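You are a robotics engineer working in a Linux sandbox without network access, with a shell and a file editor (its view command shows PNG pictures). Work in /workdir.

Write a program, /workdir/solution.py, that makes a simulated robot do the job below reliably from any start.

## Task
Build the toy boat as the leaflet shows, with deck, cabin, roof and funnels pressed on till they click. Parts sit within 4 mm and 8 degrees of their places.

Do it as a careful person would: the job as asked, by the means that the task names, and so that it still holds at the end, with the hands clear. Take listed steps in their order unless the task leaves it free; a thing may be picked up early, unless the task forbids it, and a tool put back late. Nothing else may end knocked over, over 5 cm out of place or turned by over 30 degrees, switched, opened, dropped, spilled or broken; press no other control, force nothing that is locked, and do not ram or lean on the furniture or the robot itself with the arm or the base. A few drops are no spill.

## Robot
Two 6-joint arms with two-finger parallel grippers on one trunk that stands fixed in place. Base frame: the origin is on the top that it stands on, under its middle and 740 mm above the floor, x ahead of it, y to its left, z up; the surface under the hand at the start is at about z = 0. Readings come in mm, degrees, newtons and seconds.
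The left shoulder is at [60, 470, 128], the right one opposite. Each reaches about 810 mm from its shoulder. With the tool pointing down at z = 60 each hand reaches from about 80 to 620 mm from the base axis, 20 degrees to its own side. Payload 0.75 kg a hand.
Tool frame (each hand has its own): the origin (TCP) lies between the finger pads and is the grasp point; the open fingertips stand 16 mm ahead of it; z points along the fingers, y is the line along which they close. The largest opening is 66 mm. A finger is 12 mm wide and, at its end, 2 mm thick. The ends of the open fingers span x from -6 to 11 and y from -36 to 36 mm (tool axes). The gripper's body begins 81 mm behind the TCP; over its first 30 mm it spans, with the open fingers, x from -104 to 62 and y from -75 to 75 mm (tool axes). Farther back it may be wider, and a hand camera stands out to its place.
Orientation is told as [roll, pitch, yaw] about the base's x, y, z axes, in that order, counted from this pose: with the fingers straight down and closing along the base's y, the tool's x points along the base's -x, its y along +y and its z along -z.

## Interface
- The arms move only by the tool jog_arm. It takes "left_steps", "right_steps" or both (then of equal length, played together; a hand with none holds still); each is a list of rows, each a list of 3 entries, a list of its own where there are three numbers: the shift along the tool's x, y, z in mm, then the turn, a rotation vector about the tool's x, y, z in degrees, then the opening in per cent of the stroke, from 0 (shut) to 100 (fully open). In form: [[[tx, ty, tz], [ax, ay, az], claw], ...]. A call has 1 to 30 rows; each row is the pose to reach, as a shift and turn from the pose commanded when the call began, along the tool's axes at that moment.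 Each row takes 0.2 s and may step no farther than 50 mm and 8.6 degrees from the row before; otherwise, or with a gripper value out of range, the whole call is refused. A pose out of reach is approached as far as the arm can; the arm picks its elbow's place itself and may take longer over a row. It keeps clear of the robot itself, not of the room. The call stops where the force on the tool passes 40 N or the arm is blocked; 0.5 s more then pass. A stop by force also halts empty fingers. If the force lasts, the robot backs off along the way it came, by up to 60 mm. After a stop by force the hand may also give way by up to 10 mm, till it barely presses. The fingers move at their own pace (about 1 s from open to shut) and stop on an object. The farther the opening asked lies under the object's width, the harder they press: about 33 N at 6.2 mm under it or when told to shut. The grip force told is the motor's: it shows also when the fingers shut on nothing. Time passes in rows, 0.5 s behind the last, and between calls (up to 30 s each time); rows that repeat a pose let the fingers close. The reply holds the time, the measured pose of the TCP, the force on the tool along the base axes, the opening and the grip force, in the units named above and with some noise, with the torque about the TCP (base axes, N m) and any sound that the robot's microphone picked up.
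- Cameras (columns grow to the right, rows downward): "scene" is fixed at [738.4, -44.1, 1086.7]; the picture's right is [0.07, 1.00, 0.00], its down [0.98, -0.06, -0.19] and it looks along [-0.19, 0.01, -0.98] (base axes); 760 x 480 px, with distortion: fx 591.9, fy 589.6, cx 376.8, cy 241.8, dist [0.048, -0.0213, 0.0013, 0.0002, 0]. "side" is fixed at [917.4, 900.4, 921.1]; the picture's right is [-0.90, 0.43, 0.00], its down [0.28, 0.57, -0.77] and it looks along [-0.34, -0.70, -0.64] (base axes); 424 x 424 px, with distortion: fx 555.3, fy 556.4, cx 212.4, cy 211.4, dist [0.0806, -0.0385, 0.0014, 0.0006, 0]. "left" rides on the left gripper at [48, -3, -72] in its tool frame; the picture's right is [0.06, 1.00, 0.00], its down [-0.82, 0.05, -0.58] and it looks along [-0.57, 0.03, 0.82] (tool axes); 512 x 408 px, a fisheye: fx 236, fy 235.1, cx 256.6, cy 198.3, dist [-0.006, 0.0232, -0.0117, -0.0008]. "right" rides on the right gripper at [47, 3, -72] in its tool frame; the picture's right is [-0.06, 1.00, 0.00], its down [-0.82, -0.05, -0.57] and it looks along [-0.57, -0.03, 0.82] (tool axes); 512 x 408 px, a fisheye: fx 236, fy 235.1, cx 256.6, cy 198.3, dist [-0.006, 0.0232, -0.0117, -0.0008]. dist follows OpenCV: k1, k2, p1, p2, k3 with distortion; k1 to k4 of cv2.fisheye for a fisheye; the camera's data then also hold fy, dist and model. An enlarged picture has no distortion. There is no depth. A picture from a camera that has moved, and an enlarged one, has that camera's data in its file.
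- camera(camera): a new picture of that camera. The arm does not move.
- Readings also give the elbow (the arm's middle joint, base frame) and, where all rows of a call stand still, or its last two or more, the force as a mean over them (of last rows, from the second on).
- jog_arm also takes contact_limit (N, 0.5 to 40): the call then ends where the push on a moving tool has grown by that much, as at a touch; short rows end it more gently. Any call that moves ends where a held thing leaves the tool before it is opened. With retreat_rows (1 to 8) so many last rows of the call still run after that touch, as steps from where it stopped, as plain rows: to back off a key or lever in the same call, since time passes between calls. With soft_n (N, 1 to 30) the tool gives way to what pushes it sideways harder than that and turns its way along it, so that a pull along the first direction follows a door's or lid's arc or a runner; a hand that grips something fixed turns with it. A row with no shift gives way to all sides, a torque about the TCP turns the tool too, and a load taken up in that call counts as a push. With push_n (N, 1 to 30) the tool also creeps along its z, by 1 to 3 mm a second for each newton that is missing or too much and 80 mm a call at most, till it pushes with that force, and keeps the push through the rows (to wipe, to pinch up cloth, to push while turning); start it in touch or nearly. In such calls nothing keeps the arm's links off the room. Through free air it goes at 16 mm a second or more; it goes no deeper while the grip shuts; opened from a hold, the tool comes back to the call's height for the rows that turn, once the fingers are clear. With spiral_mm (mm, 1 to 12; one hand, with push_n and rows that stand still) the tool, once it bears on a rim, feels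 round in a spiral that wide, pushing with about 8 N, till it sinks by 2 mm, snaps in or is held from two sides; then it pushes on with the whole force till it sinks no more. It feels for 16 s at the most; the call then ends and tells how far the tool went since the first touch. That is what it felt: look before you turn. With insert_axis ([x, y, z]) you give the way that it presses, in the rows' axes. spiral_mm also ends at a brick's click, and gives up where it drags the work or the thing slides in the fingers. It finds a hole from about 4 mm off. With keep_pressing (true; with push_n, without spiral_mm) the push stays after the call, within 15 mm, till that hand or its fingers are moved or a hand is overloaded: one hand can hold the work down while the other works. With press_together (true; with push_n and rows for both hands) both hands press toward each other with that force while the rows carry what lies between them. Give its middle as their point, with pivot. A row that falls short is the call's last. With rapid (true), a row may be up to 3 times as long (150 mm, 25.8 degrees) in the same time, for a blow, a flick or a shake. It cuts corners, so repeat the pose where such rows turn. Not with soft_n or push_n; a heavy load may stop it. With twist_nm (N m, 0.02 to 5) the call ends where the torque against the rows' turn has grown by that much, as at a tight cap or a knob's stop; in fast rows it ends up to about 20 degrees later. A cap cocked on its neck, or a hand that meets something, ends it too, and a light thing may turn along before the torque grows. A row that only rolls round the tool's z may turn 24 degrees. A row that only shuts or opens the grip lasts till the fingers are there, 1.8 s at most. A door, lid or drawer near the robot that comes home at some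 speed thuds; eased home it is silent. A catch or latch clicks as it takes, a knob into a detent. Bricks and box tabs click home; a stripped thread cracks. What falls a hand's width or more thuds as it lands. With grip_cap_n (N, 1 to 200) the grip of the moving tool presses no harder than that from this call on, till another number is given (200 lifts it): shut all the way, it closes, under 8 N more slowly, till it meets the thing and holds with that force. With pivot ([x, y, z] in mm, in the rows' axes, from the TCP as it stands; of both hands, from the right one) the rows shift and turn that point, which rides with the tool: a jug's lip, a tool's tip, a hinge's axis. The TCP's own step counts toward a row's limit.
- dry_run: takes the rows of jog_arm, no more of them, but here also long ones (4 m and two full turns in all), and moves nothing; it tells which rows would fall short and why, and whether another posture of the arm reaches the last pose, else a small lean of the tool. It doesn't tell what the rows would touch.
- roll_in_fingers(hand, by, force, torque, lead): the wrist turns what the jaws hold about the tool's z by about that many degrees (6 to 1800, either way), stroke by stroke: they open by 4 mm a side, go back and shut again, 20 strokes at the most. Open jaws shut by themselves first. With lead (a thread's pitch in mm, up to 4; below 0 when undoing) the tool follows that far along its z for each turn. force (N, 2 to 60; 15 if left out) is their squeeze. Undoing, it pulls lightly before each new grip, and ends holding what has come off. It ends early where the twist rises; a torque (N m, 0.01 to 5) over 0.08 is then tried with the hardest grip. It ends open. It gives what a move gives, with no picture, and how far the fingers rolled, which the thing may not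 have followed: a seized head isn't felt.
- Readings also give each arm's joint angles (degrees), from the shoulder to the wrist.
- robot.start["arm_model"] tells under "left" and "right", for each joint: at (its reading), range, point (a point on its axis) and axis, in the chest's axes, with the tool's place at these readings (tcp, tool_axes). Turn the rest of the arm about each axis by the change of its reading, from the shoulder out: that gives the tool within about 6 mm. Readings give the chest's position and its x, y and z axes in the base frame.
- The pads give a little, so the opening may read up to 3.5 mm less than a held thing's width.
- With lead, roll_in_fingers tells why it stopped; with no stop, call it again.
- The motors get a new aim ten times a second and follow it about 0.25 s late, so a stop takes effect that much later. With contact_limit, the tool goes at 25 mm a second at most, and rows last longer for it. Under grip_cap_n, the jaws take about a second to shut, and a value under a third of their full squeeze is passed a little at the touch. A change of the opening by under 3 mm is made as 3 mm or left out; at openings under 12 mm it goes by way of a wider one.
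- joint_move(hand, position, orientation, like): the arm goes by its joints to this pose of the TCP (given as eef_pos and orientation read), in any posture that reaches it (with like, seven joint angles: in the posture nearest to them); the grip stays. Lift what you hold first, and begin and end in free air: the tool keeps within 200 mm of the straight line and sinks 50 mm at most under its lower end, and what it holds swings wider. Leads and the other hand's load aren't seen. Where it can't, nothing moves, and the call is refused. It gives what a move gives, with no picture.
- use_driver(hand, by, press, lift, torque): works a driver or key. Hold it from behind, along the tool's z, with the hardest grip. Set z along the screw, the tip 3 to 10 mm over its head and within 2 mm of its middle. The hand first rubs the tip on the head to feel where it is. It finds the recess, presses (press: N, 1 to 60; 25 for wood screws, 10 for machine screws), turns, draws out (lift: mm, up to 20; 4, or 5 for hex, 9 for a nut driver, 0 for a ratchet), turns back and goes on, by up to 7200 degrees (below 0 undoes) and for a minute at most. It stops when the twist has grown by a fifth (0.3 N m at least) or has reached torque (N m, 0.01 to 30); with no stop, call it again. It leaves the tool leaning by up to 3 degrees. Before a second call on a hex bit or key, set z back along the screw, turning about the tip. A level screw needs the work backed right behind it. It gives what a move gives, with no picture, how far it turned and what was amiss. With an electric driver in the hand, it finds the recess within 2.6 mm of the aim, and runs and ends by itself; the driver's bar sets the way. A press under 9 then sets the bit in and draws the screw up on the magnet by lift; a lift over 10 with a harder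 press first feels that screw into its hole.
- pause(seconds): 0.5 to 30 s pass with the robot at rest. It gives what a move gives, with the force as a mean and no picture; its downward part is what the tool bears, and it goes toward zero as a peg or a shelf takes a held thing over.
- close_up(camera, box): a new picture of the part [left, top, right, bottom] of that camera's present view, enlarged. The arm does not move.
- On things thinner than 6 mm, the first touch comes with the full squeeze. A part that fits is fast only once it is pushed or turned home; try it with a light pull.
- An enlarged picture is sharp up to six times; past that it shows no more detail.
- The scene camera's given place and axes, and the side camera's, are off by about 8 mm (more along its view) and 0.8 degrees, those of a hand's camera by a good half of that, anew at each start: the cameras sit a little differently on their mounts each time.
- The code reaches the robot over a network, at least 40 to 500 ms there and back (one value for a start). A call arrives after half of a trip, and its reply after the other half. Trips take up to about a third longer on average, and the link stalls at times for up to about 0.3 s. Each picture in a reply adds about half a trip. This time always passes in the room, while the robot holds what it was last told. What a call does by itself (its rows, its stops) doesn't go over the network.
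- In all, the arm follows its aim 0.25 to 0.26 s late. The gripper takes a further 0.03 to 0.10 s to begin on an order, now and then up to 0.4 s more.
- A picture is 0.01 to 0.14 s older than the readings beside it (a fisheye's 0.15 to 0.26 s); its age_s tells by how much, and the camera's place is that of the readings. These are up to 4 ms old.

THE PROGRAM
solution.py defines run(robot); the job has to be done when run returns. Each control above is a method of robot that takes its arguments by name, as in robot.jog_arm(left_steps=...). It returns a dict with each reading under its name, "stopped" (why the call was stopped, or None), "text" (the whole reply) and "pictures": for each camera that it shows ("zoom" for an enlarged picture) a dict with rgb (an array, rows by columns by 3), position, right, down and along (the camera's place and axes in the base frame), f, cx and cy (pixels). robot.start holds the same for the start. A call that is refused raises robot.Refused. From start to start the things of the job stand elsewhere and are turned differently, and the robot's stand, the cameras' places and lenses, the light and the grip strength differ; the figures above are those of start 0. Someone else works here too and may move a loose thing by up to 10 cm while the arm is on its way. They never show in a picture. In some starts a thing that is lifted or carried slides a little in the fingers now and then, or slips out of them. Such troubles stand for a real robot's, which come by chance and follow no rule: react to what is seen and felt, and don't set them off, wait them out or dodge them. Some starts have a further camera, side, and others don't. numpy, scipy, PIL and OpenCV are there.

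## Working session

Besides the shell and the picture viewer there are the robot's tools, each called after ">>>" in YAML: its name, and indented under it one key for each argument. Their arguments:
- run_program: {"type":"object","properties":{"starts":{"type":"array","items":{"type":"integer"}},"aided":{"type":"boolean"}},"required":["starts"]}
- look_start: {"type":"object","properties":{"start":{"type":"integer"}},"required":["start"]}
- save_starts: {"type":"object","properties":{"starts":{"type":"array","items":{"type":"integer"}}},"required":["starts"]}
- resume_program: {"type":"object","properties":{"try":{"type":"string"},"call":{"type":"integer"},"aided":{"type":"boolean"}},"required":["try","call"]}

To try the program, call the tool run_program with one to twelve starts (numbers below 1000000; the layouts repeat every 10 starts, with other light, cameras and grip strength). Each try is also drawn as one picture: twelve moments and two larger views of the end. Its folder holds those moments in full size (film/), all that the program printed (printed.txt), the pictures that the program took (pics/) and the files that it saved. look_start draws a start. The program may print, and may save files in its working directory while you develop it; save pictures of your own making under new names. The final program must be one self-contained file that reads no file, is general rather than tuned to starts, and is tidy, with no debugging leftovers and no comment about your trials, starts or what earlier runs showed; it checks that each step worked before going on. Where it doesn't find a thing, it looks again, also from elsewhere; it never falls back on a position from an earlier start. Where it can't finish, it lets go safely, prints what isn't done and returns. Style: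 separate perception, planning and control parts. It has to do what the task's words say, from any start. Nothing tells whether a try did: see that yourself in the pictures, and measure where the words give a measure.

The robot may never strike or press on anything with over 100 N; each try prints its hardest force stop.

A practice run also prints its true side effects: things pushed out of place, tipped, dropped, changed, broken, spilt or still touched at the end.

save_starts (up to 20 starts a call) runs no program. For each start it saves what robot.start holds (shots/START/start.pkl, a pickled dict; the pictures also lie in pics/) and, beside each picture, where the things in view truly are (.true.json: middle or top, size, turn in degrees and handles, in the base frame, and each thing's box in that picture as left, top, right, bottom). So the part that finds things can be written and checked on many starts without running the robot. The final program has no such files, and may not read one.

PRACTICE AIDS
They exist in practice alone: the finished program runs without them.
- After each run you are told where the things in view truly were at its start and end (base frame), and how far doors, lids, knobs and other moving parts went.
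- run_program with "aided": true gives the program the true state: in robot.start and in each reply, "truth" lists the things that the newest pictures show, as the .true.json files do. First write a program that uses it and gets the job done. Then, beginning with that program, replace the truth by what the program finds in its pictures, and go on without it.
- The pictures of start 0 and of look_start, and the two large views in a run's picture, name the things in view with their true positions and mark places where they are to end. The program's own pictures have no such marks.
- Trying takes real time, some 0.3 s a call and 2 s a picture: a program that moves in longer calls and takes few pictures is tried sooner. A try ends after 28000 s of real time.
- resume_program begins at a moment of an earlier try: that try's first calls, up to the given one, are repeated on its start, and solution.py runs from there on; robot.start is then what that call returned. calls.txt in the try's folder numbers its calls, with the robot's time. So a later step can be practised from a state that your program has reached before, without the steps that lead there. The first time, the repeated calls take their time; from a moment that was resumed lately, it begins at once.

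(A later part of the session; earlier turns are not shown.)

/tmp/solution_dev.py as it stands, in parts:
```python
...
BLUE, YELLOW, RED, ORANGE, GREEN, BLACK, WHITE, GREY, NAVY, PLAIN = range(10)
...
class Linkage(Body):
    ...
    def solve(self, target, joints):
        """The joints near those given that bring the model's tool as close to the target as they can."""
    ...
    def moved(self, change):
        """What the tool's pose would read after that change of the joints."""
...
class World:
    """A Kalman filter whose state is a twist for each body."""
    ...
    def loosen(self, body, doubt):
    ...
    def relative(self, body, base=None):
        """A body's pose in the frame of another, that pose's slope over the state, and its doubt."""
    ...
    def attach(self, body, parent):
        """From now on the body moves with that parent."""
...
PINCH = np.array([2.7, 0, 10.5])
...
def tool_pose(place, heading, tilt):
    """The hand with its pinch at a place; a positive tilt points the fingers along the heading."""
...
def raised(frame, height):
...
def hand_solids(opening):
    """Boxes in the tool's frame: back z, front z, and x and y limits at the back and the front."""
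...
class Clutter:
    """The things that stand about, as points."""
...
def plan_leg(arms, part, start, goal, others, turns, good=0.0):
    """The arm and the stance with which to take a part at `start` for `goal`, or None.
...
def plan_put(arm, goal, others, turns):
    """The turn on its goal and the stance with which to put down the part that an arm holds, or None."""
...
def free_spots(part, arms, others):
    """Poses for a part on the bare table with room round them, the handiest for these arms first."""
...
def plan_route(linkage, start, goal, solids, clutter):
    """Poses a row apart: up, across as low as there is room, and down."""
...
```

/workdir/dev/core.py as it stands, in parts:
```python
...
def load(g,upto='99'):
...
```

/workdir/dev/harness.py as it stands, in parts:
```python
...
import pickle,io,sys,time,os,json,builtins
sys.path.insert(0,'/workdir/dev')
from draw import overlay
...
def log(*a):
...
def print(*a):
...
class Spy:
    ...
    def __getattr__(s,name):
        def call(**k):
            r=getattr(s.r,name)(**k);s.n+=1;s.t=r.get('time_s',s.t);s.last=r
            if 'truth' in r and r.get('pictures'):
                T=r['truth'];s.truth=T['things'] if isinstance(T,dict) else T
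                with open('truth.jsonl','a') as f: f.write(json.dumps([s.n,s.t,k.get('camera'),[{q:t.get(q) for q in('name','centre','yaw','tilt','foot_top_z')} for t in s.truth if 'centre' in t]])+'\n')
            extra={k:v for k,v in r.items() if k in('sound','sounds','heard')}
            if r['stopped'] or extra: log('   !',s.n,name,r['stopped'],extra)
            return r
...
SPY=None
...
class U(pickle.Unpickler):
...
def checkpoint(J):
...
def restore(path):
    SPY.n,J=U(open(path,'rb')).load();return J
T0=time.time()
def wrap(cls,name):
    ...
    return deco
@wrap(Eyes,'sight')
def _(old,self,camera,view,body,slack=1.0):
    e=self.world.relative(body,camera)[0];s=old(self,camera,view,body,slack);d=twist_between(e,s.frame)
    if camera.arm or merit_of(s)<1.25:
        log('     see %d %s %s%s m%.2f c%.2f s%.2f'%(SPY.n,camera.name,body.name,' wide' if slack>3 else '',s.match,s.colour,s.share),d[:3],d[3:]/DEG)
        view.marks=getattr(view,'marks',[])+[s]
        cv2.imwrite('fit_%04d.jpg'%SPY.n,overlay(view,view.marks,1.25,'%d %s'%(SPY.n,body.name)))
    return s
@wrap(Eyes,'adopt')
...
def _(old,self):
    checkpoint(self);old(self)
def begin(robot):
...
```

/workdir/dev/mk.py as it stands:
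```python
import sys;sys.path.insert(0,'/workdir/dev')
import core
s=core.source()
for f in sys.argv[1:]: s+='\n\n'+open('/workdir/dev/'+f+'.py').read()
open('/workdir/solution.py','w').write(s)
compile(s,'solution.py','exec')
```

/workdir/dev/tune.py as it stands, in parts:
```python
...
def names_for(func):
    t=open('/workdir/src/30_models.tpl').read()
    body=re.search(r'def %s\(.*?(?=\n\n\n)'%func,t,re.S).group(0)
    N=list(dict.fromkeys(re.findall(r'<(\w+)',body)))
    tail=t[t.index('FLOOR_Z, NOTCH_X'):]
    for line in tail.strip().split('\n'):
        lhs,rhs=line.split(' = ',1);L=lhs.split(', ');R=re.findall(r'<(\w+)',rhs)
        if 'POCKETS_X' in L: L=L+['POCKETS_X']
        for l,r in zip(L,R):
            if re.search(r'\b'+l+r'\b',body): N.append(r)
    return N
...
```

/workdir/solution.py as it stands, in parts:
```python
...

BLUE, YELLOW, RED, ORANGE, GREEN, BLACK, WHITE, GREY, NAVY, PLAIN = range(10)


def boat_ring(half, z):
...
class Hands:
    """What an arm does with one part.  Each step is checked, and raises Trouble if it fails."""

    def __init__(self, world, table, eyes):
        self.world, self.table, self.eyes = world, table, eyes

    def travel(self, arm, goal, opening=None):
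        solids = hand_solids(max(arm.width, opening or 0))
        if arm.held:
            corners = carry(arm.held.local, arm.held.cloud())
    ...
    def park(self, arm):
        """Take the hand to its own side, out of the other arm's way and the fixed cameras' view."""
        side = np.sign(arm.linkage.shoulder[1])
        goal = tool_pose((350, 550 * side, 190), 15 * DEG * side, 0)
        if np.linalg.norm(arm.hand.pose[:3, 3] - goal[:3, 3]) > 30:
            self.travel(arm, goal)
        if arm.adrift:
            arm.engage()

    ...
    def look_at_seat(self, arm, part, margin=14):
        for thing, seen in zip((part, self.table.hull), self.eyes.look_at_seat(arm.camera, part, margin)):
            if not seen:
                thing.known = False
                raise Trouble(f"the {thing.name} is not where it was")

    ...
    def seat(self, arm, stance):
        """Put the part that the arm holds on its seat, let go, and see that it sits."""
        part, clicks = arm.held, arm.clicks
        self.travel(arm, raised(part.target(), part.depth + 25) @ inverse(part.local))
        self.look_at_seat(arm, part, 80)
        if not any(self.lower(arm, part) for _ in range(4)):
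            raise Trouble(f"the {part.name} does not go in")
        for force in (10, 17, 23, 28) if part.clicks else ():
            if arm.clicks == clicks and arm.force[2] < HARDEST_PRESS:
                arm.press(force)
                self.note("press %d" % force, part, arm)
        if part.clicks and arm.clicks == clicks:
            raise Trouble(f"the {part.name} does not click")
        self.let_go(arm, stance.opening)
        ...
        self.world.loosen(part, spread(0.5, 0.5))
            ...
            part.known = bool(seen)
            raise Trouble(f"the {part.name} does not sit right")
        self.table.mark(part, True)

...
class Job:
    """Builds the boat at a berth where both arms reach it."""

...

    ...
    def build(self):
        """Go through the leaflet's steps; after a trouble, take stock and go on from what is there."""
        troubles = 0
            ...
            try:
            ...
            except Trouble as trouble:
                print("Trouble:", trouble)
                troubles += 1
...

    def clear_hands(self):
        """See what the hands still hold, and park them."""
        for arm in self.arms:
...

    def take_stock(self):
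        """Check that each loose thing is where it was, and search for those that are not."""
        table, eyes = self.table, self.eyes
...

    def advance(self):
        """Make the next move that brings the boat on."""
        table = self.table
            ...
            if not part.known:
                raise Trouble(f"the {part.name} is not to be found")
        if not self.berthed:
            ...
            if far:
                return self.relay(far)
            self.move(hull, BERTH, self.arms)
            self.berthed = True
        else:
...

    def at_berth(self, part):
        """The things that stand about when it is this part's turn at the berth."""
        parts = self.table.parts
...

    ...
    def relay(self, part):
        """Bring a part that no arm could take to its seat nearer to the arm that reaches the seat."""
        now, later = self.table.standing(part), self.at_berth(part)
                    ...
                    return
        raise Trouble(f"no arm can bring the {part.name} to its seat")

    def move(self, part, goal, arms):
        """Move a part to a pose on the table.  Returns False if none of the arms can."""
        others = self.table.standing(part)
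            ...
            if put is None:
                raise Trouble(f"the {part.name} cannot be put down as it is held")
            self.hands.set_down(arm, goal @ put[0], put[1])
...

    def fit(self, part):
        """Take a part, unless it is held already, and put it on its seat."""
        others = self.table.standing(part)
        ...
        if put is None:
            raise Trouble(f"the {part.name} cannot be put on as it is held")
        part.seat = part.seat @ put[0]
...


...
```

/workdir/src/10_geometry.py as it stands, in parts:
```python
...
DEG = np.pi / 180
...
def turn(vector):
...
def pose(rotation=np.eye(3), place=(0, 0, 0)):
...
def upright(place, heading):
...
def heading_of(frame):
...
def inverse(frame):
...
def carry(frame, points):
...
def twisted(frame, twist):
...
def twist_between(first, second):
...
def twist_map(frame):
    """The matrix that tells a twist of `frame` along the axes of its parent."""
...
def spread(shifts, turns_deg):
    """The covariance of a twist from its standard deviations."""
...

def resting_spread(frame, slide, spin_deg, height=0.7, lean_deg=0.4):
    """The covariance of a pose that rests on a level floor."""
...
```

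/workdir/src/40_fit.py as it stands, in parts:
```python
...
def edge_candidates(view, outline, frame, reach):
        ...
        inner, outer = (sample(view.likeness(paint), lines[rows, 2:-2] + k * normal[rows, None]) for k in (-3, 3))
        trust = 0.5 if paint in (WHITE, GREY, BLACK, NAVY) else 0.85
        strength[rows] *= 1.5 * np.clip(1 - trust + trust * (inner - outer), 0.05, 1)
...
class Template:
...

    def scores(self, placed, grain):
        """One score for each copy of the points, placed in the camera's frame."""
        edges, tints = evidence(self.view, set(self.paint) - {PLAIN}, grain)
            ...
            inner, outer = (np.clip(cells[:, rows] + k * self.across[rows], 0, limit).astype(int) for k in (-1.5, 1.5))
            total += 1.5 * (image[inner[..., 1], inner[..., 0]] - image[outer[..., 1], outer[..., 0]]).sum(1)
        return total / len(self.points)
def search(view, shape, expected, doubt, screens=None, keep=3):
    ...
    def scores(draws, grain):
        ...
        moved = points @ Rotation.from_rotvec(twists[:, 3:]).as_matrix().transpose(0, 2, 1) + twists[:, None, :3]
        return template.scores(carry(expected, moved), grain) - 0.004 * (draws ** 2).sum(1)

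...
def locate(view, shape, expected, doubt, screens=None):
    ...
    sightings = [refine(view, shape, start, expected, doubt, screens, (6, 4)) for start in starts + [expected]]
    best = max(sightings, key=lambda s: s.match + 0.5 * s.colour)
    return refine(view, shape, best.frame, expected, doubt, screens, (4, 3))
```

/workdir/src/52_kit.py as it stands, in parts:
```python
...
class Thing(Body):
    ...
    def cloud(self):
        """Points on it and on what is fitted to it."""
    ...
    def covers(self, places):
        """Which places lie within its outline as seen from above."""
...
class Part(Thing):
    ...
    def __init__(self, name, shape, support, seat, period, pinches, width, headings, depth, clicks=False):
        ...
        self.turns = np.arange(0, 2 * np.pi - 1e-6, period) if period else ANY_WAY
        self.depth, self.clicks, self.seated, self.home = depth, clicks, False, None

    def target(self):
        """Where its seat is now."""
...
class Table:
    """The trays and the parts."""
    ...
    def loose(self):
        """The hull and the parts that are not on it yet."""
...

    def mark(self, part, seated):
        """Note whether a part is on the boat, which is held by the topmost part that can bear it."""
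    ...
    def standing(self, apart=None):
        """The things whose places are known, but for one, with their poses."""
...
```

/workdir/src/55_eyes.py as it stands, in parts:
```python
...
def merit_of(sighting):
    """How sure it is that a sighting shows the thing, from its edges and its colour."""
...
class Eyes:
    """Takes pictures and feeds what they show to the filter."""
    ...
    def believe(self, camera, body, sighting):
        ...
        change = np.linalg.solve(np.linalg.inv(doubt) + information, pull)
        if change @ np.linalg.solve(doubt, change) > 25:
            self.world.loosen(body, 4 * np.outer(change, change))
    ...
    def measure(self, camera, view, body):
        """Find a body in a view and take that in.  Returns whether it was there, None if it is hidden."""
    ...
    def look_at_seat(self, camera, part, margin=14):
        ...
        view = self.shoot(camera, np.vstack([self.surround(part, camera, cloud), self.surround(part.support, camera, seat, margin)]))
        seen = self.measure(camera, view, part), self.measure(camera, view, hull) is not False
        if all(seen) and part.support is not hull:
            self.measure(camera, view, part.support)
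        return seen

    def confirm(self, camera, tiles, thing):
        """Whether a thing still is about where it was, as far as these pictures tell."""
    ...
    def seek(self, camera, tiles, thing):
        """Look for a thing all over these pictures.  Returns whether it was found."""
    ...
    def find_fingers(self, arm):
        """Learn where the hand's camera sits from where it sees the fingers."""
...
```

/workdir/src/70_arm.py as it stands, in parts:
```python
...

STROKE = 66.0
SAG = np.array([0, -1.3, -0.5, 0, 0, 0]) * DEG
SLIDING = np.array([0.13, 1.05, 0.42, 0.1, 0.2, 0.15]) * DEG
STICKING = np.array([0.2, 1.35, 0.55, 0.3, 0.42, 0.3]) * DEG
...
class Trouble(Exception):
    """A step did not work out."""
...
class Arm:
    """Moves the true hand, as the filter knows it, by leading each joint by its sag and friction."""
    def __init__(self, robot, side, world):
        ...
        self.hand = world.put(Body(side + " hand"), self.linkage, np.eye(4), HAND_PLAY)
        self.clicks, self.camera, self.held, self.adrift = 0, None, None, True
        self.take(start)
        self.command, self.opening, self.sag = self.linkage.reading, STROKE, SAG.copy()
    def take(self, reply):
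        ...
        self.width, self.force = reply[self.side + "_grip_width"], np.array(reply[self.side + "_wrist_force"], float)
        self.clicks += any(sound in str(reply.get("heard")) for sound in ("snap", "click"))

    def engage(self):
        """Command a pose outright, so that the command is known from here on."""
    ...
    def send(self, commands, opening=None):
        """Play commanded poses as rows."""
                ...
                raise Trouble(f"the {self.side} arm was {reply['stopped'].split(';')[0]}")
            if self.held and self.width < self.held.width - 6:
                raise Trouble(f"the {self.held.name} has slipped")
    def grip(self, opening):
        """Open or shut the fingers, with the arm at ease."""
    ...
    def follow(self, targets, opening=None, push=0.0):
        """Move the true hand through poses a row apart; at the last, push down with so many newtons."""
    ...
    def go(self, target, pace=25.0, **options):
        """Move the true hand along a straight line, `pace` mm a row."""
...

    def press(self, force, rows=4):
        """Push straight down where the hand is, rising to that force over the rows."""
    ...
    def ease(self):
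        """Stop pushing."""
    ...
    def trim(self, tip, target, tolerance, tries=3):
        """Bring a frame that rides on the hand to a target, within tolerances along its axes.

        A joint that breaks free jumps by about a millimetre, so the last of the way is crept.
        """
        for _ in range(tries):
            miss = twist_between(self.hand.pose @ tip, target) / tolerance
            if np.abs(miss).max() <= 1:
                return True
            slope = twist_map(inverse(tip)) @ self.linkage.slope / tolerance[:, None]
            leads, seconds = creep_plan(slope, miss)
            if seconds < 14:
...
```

```bash
cd /workdir && cp -r src /tmp/src_018 && python - <<'EOF'
import re
def sub(path,old,new,count=1):
    s=open(path).read()
    assert old in s,(path,old[:60])
    open(path,'w').write(s.replace(old,new,count))
# ---- perception
sub('src/40_fit.py','''    def scores(self, placed, grain):
        """One score for each copy of the points, placed in the camera's frame."""''','''    def scores(self, placed, grain, neutral=1.5):
        """One score for each copy of the points, placed in the camera's frame.

        `neutral` is the weight of paints that light and shade can mimic.
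        """''')
sub('src/40_fit.py','''            total += 1.5 * (image[inner[..., 1], inner[..., 0]] - image[outer[..., 1], outer[..., 0]]).sum(1)''',
'''            contrast = image[inner[..., 1], inner[..., 0]] - image[outer[..., 1], outer[..., 0]]
            total += (neutral if tint in NEUTRAL else 1.5) * contrast.sum(1)''')
sub('src/40_fit.py','trust = 0.5 if paint in (WHITE, GREY, BLACK, NAVY) else 0.85','trust = 0.5 if paint in NEUTRAL else 0.85')
sub('src/40_fit.py','template.scores(carry(expected, moved), grain) - 0.004','template.scores(carry(expected, moved), grain, 0.5) - 0.004')
sub('src/40_fit.py','''    best = max(sightings, key=lambda s: s.match + 0.5 * s.colour)
''','''    best = max(sightings, key=lambda s: s.match + 0.5 * s.colour - 0.004 * oddness(twist_between(expected, s.frame), doubt))
''')
sub('src/10_geometry.py','''def resting_spread(''','''def oddness(twist, doubt):
    """The square of how many standard deviations a twist is long."""
    return twist @ np.linalg.solve(doubt, twist)


def resting_spread(''')
sub('src/30_models.tpl','PLAIN = range(10)\n','PLAIN = range(10)\nNEUTRAL = (BLACK, WHITE, GREY, NAVY)\n')
sub('src/55_eyes.py','if change @ np.linalg.solve(doubt, change) > 25:','if oddness(change, doubt) > 25:')
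sub('src/55_eyes.py','''        seen = self.measure(camera, view, part), self.measure(camera, view, hull) is not False
        if all(seen) and part.support is not hull:
            self.measure(camera, view, part.support)
        return seen
''','''        seen = self.measure(camera, view, part)
        boat = [self.measure(camera, view, body) for body in dict.fromkeys((hull, part.support))]
        return bool(seen), any(boat) or False not in boat
''')
# ---- kit
sub('src/52_kit.py','''        self.depth, self.clicks, self.seated, self.home = depth, clicks, False, None
''','''        self.depth, self.clicks = depth, clicks
        self.seated, self.clicked, self.home = False, False, None

    def fills(self, opening):
        """Whether fingers that have shut to this opening can be holding it."""
        return max(0.5, self.width - 6) < opening < self.width + 2.5
''')
# ---- arm
sub('src/70_arm.py','''        self.clicks, self.camera, self.held, self.adrift = 0, None, None, True
''','''        self.camera, self.held, self.adrift = None, None, True
''')
sub('src/70_arm.py','''        self.clicks += any(sound in str(reply.get("heard")) for sound in ("snap", "click"))
''','''        if self.held and any(sound in str(reply.get("heard")) for sound in ("snap", "click")):
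            self.held.clicked = self.held.clicks and np.linalg.norm(self.held.miss()[:3]) < 6
''')
sub('src/70_arm.py','''            if self.held and self.width < self.held.width - 6:''','''            if self.held and not self.held.fills(min(self.width, self.held.width)):''')
sub('src/70_arm.py','''    def press(self, force, rows=4):''','''    def arc(self, tip):
        """The twist of a frame that rides on the hand, as the shoulder alone raises it by 1 mm; and that turn."""
        twist = twist_map(inverse(tip)) @ self.linkage.slope[:, SHOULDER]
        rise = (self.hand.pose @ tip)[2, :3] @ twist[:3]
        return twist / rise, np.eye(6)[SHOULDER] / rise

    def dip(self, tip, depth):
        """Lower the hand by the shoulder alone, so that no other joint's friction makes it stray."""
        change = -depth * self.arc(tip)[1]
        shares = np.minimum(np.arange(int(depth) + 3) / depth, 1)
        self.send([self.linkage.moved(self.sag + SLIDING * np.sign(change) + share * change) for share in shares])

    def press(self, force, rows=4):''')
sub('src/70_arm.py','''        """Bring a frame that rides on the hand to a target, within tolerances along its axes.

        A joint that breaks free jumps by about a millimetre, so the last of the way is crept.
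        """
        for _ in range(tries):
            miss = twist_between(self.hand.pose @ tip, target) / tolerance
            if np.abs(miss).max() <= 1:
                return True
            slope = twist_map(inverse(tip)) @ self.linkage.slope / tolerance[:, None]
''','''        """Bring an upright frame that rides on the hand to a target, within tolerances along its axes.

        Height is counted along the shoulder's arc.  A joint that breaks free jumps by about a
        millimetre, so the last of the way is crept.
        """
        height = np.eye(6)[2]
        weights = (np.eye(6) - np.outer(self.arc(tip)[0] - height, height)) / tolerance[:, None]
        for _ in range(tries):
            miss = weights @ twist_between(self.hand.pose @ tip, target)
            if np.abs(miss).max() <= 1:
                return True
            slope = weights @ twist_map(inverse(tip)) @ self.linkage.slope
''')
sub('src/70_arm.py','STROKE = 66.0\n','STROKE = 66.0\nSHOULDER = 1\n')
EOF
cat > src/80_build.py <<'EOF'


# ======================================================================================
# Control: taking parts and putting them down
# ======================================================================================

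TAKING = np.r_[1.3, 1.3, 1.4, np.array([2.5, 2.5, 2.5]) * DEG]
AIMING = np.r_[0.5, 0.5, 2.5, np.array([1.5, 1.5, 0.8]) * DEG]
SITTING = np.r_[3.0, 3.0, 2.5, np.array([6, 6, 6]) * DEG]
HOVER = 4.0
HARDEST_PRESS = 33.0


class Hands:
    """What an arm does with one part.  Each step is checked, and raises Trouble if it fails."""

    def __init__(self, world, table, eyes):
        self.world, self.table, self.eyes = world, table, eyes

    def travel(self, arm, goal, opening=None):
        solids = hand_solids(max(arm.width, opening or 0))
        if arm.held:
            corners = carry(arm.held.local, arm.held.cloud())
            (x0, y0, z0), (x1, y1, z1) = corners.min(0), corners.max(0)
            solids = np.vstack([solids, [z0, z1] + [x0, x1, y0, y1] * 2])
            self.world.loosen(arm.held, spread(1, 2))
        arm.follow(plan_route(arm.linkage, arm.hand.pose, goal, solids, Clutter(self.table.standing(arm.held))), opening)

    def park(self, arm):
        """Take the hand to its own side, out of the other arm's way and the fixed cameras' view."""
        side = np.sign(arm.linkage.shoulder[1])
        goal = tool_pose((350, 550 * side, 190), 15 * DEG * side, 0)
        if np.linalg.norm(arm.hand.pose[:3, 3] - goal[:3, 3]) > 30:
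            self.travel(arm, goal)
        if arm.adrift:
            arm.engage()

    def expect(self, arm, thing, seen):
        """Give up a thing that was not seen in its place, unless the fingers still feel it."""
        if not seen and thing is not arm.held:
            thing.known = False
            raise Trouble(f"the {thing.name} is not where it was")

    def look_at(self, arm, part):
        self.expect(arm, part, self.eyes.look_at(arm.camera, part))

    def look_at_seat(self, arm, part, margin=14):
        self.expect(arm, self.table.hull, self.eyes.look_at_seat(arm.camera, part, margin)[1])

    def take(self, arm, part, stance):
        grasp = stance.grasp
        over = carry(part.pose, part.cloud())[:, 2].max() - carry(part.pose @ grasp, PINCH)[2] + 32
        self.world.loosen(part, resting_spread(part.pose, 2, 2, 0.3, 0.3))
        self.travel(arm, raised(part.pose @ grasp, over), stance.opening)
        self.look_at(arm, part)
        for height in (over - 8, 16):
            arm.go(raised(part.pose @ grasp, height), 10)
            self.look_at(arm, part)
        arm.go(raised(part.pose @ grasp, 1.0), 4)
        arm.trim(inverse(grasp), part.pose, TAKING)
        arm.ease()
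        miss = twist_between(part.pose @ grasp, arm.hand.pose)
        arm.grip(0)
        if not part.fills(arm.width):
            arm.grip(stance.opening)
            self.expect(arm, part, False)
        if part.home is None:
            part.home = part.pose
        arm.held = self.world.put(part, arm.hand, inverse(twisted(grasp, miss * (1, 0, 1, 0, 1, 0))), spread(1, 1.5))
        arm.rise(5 if part is self.table.hull else 30)

    def let_go(self, arm, opening):
        part, arm.held = arm.held, None
        self.world.attach(part, None)
        arm.ease()
        arm.grip(opening)
        arm.rise(25)

    def set_down(self, arm, goal, stance):
        part = arm.held
        self.travel(arm, raised(goal, 8) @ inverse(part.local))
        self.look_at(arm, part)
        arm.go(raised(goal, -1) @ inverse(part.local), 2, push=2)
        self.let_go(arm, stance.opening)
        frame = upright(np.r_[part.pose[:2, 3], goal[2, 3]], heading_of(part.pose))
        self.world.put(part, None, frame, resting_spread(frame, 2, 2))
        self.look_at(arm, part)

    def seat(self, arm, stance):
        """Put the part that the arm holds on its seat, let go, and see that it sits."""
        part = arm.held
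        self.travel(arm, raised(part.target(), part.depth + 25) @ inverse(part.local))
        self.look_at_seat(arm, part, 80)
        try:
            if not any(self.insert(arm, part) for _ in range(5)):
                raise Trouble(f"the {part.name} does not go in")
        except Trouble:
            if not part.clicked:
                raise
        self.let_go(arm, stance.opening)
        self.world.put(part, part.support, inverse(part.support.seat) @ part.seat, spread(1.2, 1.6))
        seen = self.eyes.look_at_seat(arm.camera, part)[0]
        self.note("after", part, arm)
        if not (part.clicked or seen and (np.abs(part.miss()) < SITTING).all()):
            self.world.attach(part, None)
            part.known = seen
            raise Trouble(f"the {part.name} does not sit right")
        self.table.mark(part, True)

    def insert(self, arm, part):
        """Aim the part from just above its seat, lower it and press it.  Returns whether it went home."""
        arm.go(raised(part.target(), part.depth + HOVER + 0.5) @ inverse(part.local), 4)
        self.world.loosen(part, spread(0.3, 0.6))
        self.look_at_seat(arm, part)
        mouth = raised(part.target(), part.depth)
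        arm.trim(part.local, twisted(mouth, HOVER * arm.arc(part.local)[0]), AIMING)
        self.note("hover", part, arm)
        arm.dip(part.local, max(part.miss()[2] - part.depth, 0) + 4.5)
        self.note("dip", part, arm)
        arm.go(part.target() @ inverse(part.local), 1.5, push=3)
        self.world.loosen(part, spread(0.5, 1))
        self.note("down", part, arm)
        self.look_at_seat(arm, part)
        self.note("seen", part, arm)
        miss = part.miss()
        if not part.clicks:
            return miss[2] < 2.2 and np.hypot(*miss[:2]) < 3.5 and np.hypot(*miss[3:5]) < 5 * DEG
        for force in (10, 17, 23, 28) if miss[2] < 2.9 and np.hypot(*miss[:2]) < 3.5 else ():
            if not part.clicked and arm.force[2] < HARDEST_PRESS:
                arm.press(force)
                self.note("press %d" % force, part, arm)
        return part.clicked

    def note(self, *what):
        pass
EOF
cat > src/90_job.py <<'EOF'


# ======================================================================================
# The job: what to do next, and what to do when a step fails
# ======================================================================================

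BERTH = upright((400, -30, 0), 125 * DEG)
TRIES_A_STEP = 9


class Job:
    """Builds the boat at a berth where both arms reach it."""

    def __init__(self, robot):
        self.world, self.table = World(), Table()
        self.arms = [Arm(robot, side, self.world) for side in ("right", "left")]
        self.eyes = Eyes(robot, self.world, self.arms, self.table)
        self.hands = Hands(self.world, self.table, self.eyes)
        self.mishaps = (Trouble, robot.Refused)
        self.berthed, self.troubles = False, 0

    def attempt(self, *steps):
        """Do the steps until one fails.  Returns whether none did."""
        try:
            for step in steps:
                step()
        except self.mishaps as trouble:
            print("Trouble:", trouble)
            self.troubles += 1
            return False
        return True

    def build(self):
        """Go through the leaflet's steps; after a trouble, take stock and go on from what is there."""
        any(self.attempt(self.start_up) for _ in range(3))
        while self.table.waiting() and self.troubles < TRIES_A_STEP:
            left = len(self.table.waiting())
            self.attempt(self.clear_hands, self.take_stock, self.advance)
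            if len(self.table.waiting()) < left:
                self.troubles = 0
        any(self.attempt(self.clear_hands, self.put_away, self.clear_hands) for _ in range(3))

    def start_up(self):
        for arm in self.arms:
            arm.engage()
            self.hands.park(arm)
            for opening in (50, 20):
                arm.grip(opening)
                self.eyes.find_fingers(arm)

    def holder(self):
        """The arm that holds a part, or None."""
        return next((arm for arm in self.arms if arm.held), None)

    def clear_hands(self):
        """See what the hands still hold, and park them."""
        for arm in self.arms:
            part = arm.held
            if part and arm.width < min(part.width / 2, 2):
                self.world.attach(part, None)
                arm.held, part.known = None, False
            if arm.hand.pose[2, 3] < 150:
                arm.rise(20)
            self.hands.park(arm)

    def take_stock(self):
        """Check that each loose thing is where it was, and search for those that are not."""
        table, eyes = self.table, self.eyes
        things = [part for part in table.loose() if part not in [arm.held for arm in self.arms]]
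        things.sort(key=lambda part: -np.prod(np.ptp(part.shape.cloud(), axis=0)[:2]))
        tiles = eyes.tiles(eyes.fixed[0])
        for thing in things:
            thing.known = thing.known and eyes.confirm(eyes.fixed[0], tiles, thing)
        for camera in eyes.fixed:
            missing = [thing for thing in table.trays + things if not thing.known]
            if missing and camera is not eyes.fixed[0]:
                tiles = eyes.tiles(camera)
            for thing in missing:
                eyes.seek(camera, tiles, thing)

    def advance(self):
        """Make the next move that brings the boat on."""
        hull, waiting, holder = self.table.hull, self.table.waiting(), self.holder()
        if holder and not (self.berthed and holder.held is waiting[0] and self.troubles % 3):
            return self.put_away()
        for part in (hull, waiting[0]):
            if not part.known:
                raise Trouble(f"the {part.name} is not to be found")
        if self.berthed:
            return self.fit(waiting[0])
        far = next((part for part in waiting if part.known and not self.leg_to_berth(part, part.pose)), None)
        if far and (self.relay(far) or far is waiting[0]):
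            return
        if not self.move(hull, BERTH, self.arms):
            raise Trouble("no arm can bring the hull to the berth")
        self.berthed = True

    def at_berth(self, part):
        """The things that stand about when it is this part's turn at the berth."""
        parts = self.table.parts
        boat = parts[:parts.index(part)]
        return [(thing, frame) for thing, frame in self.table.standing(part) if thing not in boat] + [
            (thing, BERTH @ thing.seat) for thing in boat]

    def leg_to_berth(self, part, start):
        others = self.at_berth(part)
        return plan_leg(self.arms, part, start, BERTH @ part.seat, others, part.turns, np.inf)

    def relay(self, part):
        """Bring a part that no arm could take to its seat nearer to the arm that reaches the seat."""
        now, later = self.table.standing(part), self.at_berth(part)
        seat = BERTH @ part.seat
        for taker in self.arms:
            if not plan_leg([taker], part, seat, seat, later, part.turns, np.inf):
                continue
            for spot in free_spots(part, [taker], now + later):
                if self.leg_to_berth(part, spot) and self.move(part, spot, self.arms):
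                    return True
            giver = [arm for arm in self.arms if arm is not taker]
            for spot in free_spots(part, self.arms, now):
                if plan_leg([taker], part, spot, spot, now, part.turns, np.inf) and self.move(part, spot, giver):
                    return True
        raise Trouble(f"no arm can bring the {part.name} to its seat")

    def move(self, part, goal, arms):
        """Move a part to a pose on the table.  Returns False if none of the arms can."""
        others = self.table.standing(part)
        leg = plan_leg(arms, part, part.pose, goal, others, part.turns)
        if leg:
            arm, stance = leg
            self.hands.take(arm, part, stance)
            put = plan_put(arm, goal, others, part.turns)
            if put is None:
                raise Trouble(f"the {part.name} cannot be put down as it is held")
            self.hands.set_down(arm, goal @ put[0], put[1])
        return bool(leg)

    def put_away(self):
        """Put down what a hand still holds: where it came from if there is room, else on a free spot."""
        arm = self.holder()
        if arm:
            part, others = arm.held, self.table.standing(arm.held)
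            vacant = not any(thing.covers(part.home[:3, 3]) for thing, _ in others if thing in self.table.parts)
            for spot in itertools.chain([part.home] * vacant, free_spots(part, [arm], others)):
                put = plan_put(arm, spot, others, part.turns)
                if put:
                    return self.hands.set_down(arm, spot @ put[0], put[1])
            raise Trouble(f"there is no place for the {part.name}")

    def fit(self, part):
        """Take a part, unless it is held already, and put it on its seat."""
        others = self.table.standing(part)
        if not self.holder():
            leg = plan_leg(self.arms, part, part.pose, part.target(), others, part.turns)
            if leg is None:
                self.berthed = False
                raise Trouble(f"no arm can take the {part.name} to the boat where it stands")
            self.hands.take(leg[0], part, leg[1])
        arm = self.holder()
        put = plan_put(arm, part.target(), others, part.turns)
        if put is None:
            raise Trouble(f"the {part.name} cannot be put on as it is held")
        part.seat = part.seat @ put[0]
        self.hands.seat(arm, put[1])


def run(robot):
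    job = Job(robot)
    job.build()
    waiting = [part.name for part in job.table.waiting()]
    print("Not on the boat: " + ", ".join(waiting) if waiting else "The boat is built.")
EOF
python - <<'EOF'
def sub(path,old,new,count=1):
    s=open(path).read()
    assert old in s,(path,old[:60])
    open(path,'w').write(s.replace(old,new,count))
import os;os.chdir('/workdir')
sub('src/52_kit.py','''    def mark(self, part, seated):''','''    def waiting(self):
        """The parts that are still to go on, in their order."""
        return self.loose()[1:]

    def mark(self, part, seated):''')
sub('dev/harness.py','''    if camera.arm or merit_of(s)<1.25:
''','''    if camera.arm or merit_of(s)<1.25:
        fr=inverse(camera.pose);dump_view(view)
        with open('sights.jsonl','a') as f: f.write(json.dumps(dict(n=SPY.n,view=view.tag,cam=camera.name,body=body.name,slack=slack,held=bool(camera.arm and camera.arm.held is body),riders=[p.name for p in body.riders],parts={p.name:(fr@p.pose).round(5).tolist() for p in self.table.parts if p.known or p is body},hand=camera.arm and (fr@camera.arm.hand.pose).round(5).tolist(),width=camera.arm and camera.arm.width,doubt=self.world.relative(body,camera)[2].tolist(),frame=s.frame.round(5).tolist(),match=s.match,colour=s.colour,share=s.share,campose=camera.pose.round(5).tolist()))+'\\n')
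''')
sub('dev/harness.py','''@wrap(Eyes,'sight')''','''def dump_view(v):
    if not hasattr(v,'tag'):
        v.tag='view_%04d_%d'%(SPY.n,len([f for f in os.listdir('.') if f.startswith('view_%04d'%SPY.n)]))
        cv2.imwrite(v.tag+'.jpg',v.rgb[...,::-1].astype(np.uint8),[cv2.IMWRITE_JPEG_QUALITY,97,cv2.IMWRITE_JPEG_SAMPLING_FACTOR,cv2.IMWRITE_JPEG_SAMPLING_FACTOR_444])
        with open('views.jsonl','a') as f: f.write(json.dumps(dict(tag=v.tag,focal=v.focal.tolist(),centre=v.centre.tolist(),model=v.model,dist=None if v.dist is None else v.dist.tolist(),cast=[float(c) for c in v.cast]))+'\\n')
@wrap(Eyes,'sight')''')
sub('dev/harness.py',"    checkpoint(self);old(self)","    m,self.mishaps=self.mishaps,None;checkpoint(self);self.mishaps=m;old(self)")
sub('dev/harness.py',"SPY.n,J=U(open(path,'rb')).load();return J","SPY.n,J=U(open(path,'rb')).load();J.mishaps=(Trouble,SPY.Refused);return J")
sub('dev/harness.py',"extra={k:v for k,v in r.items() if k in('sound','sounds','heard')}","extra={k:v for k,v in r.items() if k in('sound','sounds','heard')}\n            if r['stopped']: log(r['text'][:400])")
EOF
python dev/mk.py harness leafshot && python -c "
import cv2;print(cv2.__version__,cv2.IMWRITE_JPEG_SAMPLING_FACTOR_444)"; cat dev/t_plan.py
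```

```text
4.12.0 1118481
from fit1 import *
import glob
core.load(globals(),'99')
NAMES={'hull':'boat hull','aft weight':'ballast weight','fore weight':'ballast weight','axle':'paddle wheel axle','deck':'boat deck','cabin':'boat cabin','roof':'cabin roof','aft funnel':'boat funnel','fore funnel':'boat funnel','orange buoy':'orange lifebuoy','white buoy':'white lifebuoy','captain':'toy captain','mast':'boat mast'}
def layout(i):
    S=[]
    files=[json.load(open(f))['things'] for f in glob.glob(f'shots/{i}/pics/*.true.json')+glob.glob(f'shots/{i+10}/pics/*.true.json')]
    files+=[v[2] for v in pickle.load(open(f'runs/017_start{i}/survey.pkl','rb')).values()]
    for t in files:
        for x in t:
            if 'centre' in x and not any(x['name']==y['name'] and np.linalg.norm(np.subtract(x['centre'],y['centre']))<3 for y in S): S.append(x)
    return S
class Fake:
    def __init__(s,i): s.start=pickle.load(open(f'shots/{i}/start.pkl','rb'))
def setup(i):
    J=Job(Fake(i));S=layout(i)
    for p in J.table.trays+J.table.parts:
        t=next((t for t in S if NAMES.get(p.name,'tray') in t['name']),None)
        if t is None: print('no',p.name);continue
        S.remove(t);J.world.put(p,None,truth_pose(t),spread(1,1));p.known=True
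    return J
def describe(arm,frame,grasp,merit=0):
    a=frame@grasp;h=np.arctan2(-a[0,1],a[1,1])/DEG
    return '%s t%d h%d m%.0f'%(arm.side[0],np.arctan2(a[:3,2]@np.cross(a[:3,1],UP),-a[2,2])/DEG,h,merit)
class FakeHands:
    def __init__(s,J): s.J=J;s.out=[]
    def park(s,arm): pass
    def take(s,arm,part,st):
        s.out.append(part.name[:8]+':'+describe(arm,part.pose,st.grasp,st.cost));arm.held=s.J.world.put(part,arm.hand,inverse(st.grasp),spread(1,1))
    def set_down(s,arm,goal,st):
        s.out[-1]+='>(%d,%d) m%.0f'%(*goal[:2,3],st.cost);s.J.world.put(arm.held,None,goal,spread(1,1));arm.held=None
    def seat(s,arm,st):
        p=arm.held;s.out[-1]+='>m%.0f'%st.cost;s.J.world.put(p,p.support,inverse(p.support.seat)@p.seat,spread(1,1));arm.held=None;s.J.table.mark(p,True)
if __name__=='__main__':
  for i in map(int,sys.argv[1].split(',')):
    J=setup(i);J.hands=FakeHands(J);J.take_stock=J.clear_hands=lambda:None;t0=time.time();J.build()
    print(i,' | '.join(J.hands.out),'%.1fs'%(time.time()-t0),flush=True)
```

```bash
cd /workdir && python - <<'EOF'
s=open('src/90_job.py').read()
s=s.replace('''        if far and (self.relay(far) or far is waiting[0]):
            return
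''','''        if far:
            return self.relay(far)
''').replace('''self.move(part, spot, self.arms):
                    return True''','''self.move(part, spot, self.arms):
                    return''').replace('''self.move(part, spot, giver):
                    return True''','''self.move(part, spot, giver):
                    return''')
open('src/90_job.py','w').write(s)
s=open('dev/t_plan.py').read()
s=s.replace("class Fake:\n","class Fake:\n    Refused=KeyError\n").replace("J.take_stock=J.clear_hands=lambda","J.start_up=J.take_stock=J.clear_hands=lambda")
open('dev/t_plan.py','w').write(s)
EOF
python dev/t_plan.py 3 && python dev/mk.py harness leafshot
```

```text
3 orange b:l t29 h-88 m0>(390,0) m2 | orange b:r t10 h61 m0>(350,-260) m0 | white bu:l t29 h-28 m0>(390,0) m2 | white bu:r t10 h61 m0>(380,-160) m0 | hull:r t14 h89 m0>(400,-30) m0 | aft weig:r t9 h-6 m0>m8 | fore wei:r t14 h-6 m0>m9 | axle:r t9 h-6 m0>m7 | deck:r t-9 h-6 m0>m0 | cabin:l t40 h-88 m0>m0 | roof:l t35 h-88 m0>m0 | aft funn:l t35 h-43 m1>m0 | fore fun:l t25 h1 m0>m0 | orange b:r t14 h31 m0>m10 | white bu:r t9 h31 m0>m0 | captain:l t25 h-117 m0>m2 | mast:l t10 h-28 m0>m0 14.4s
```

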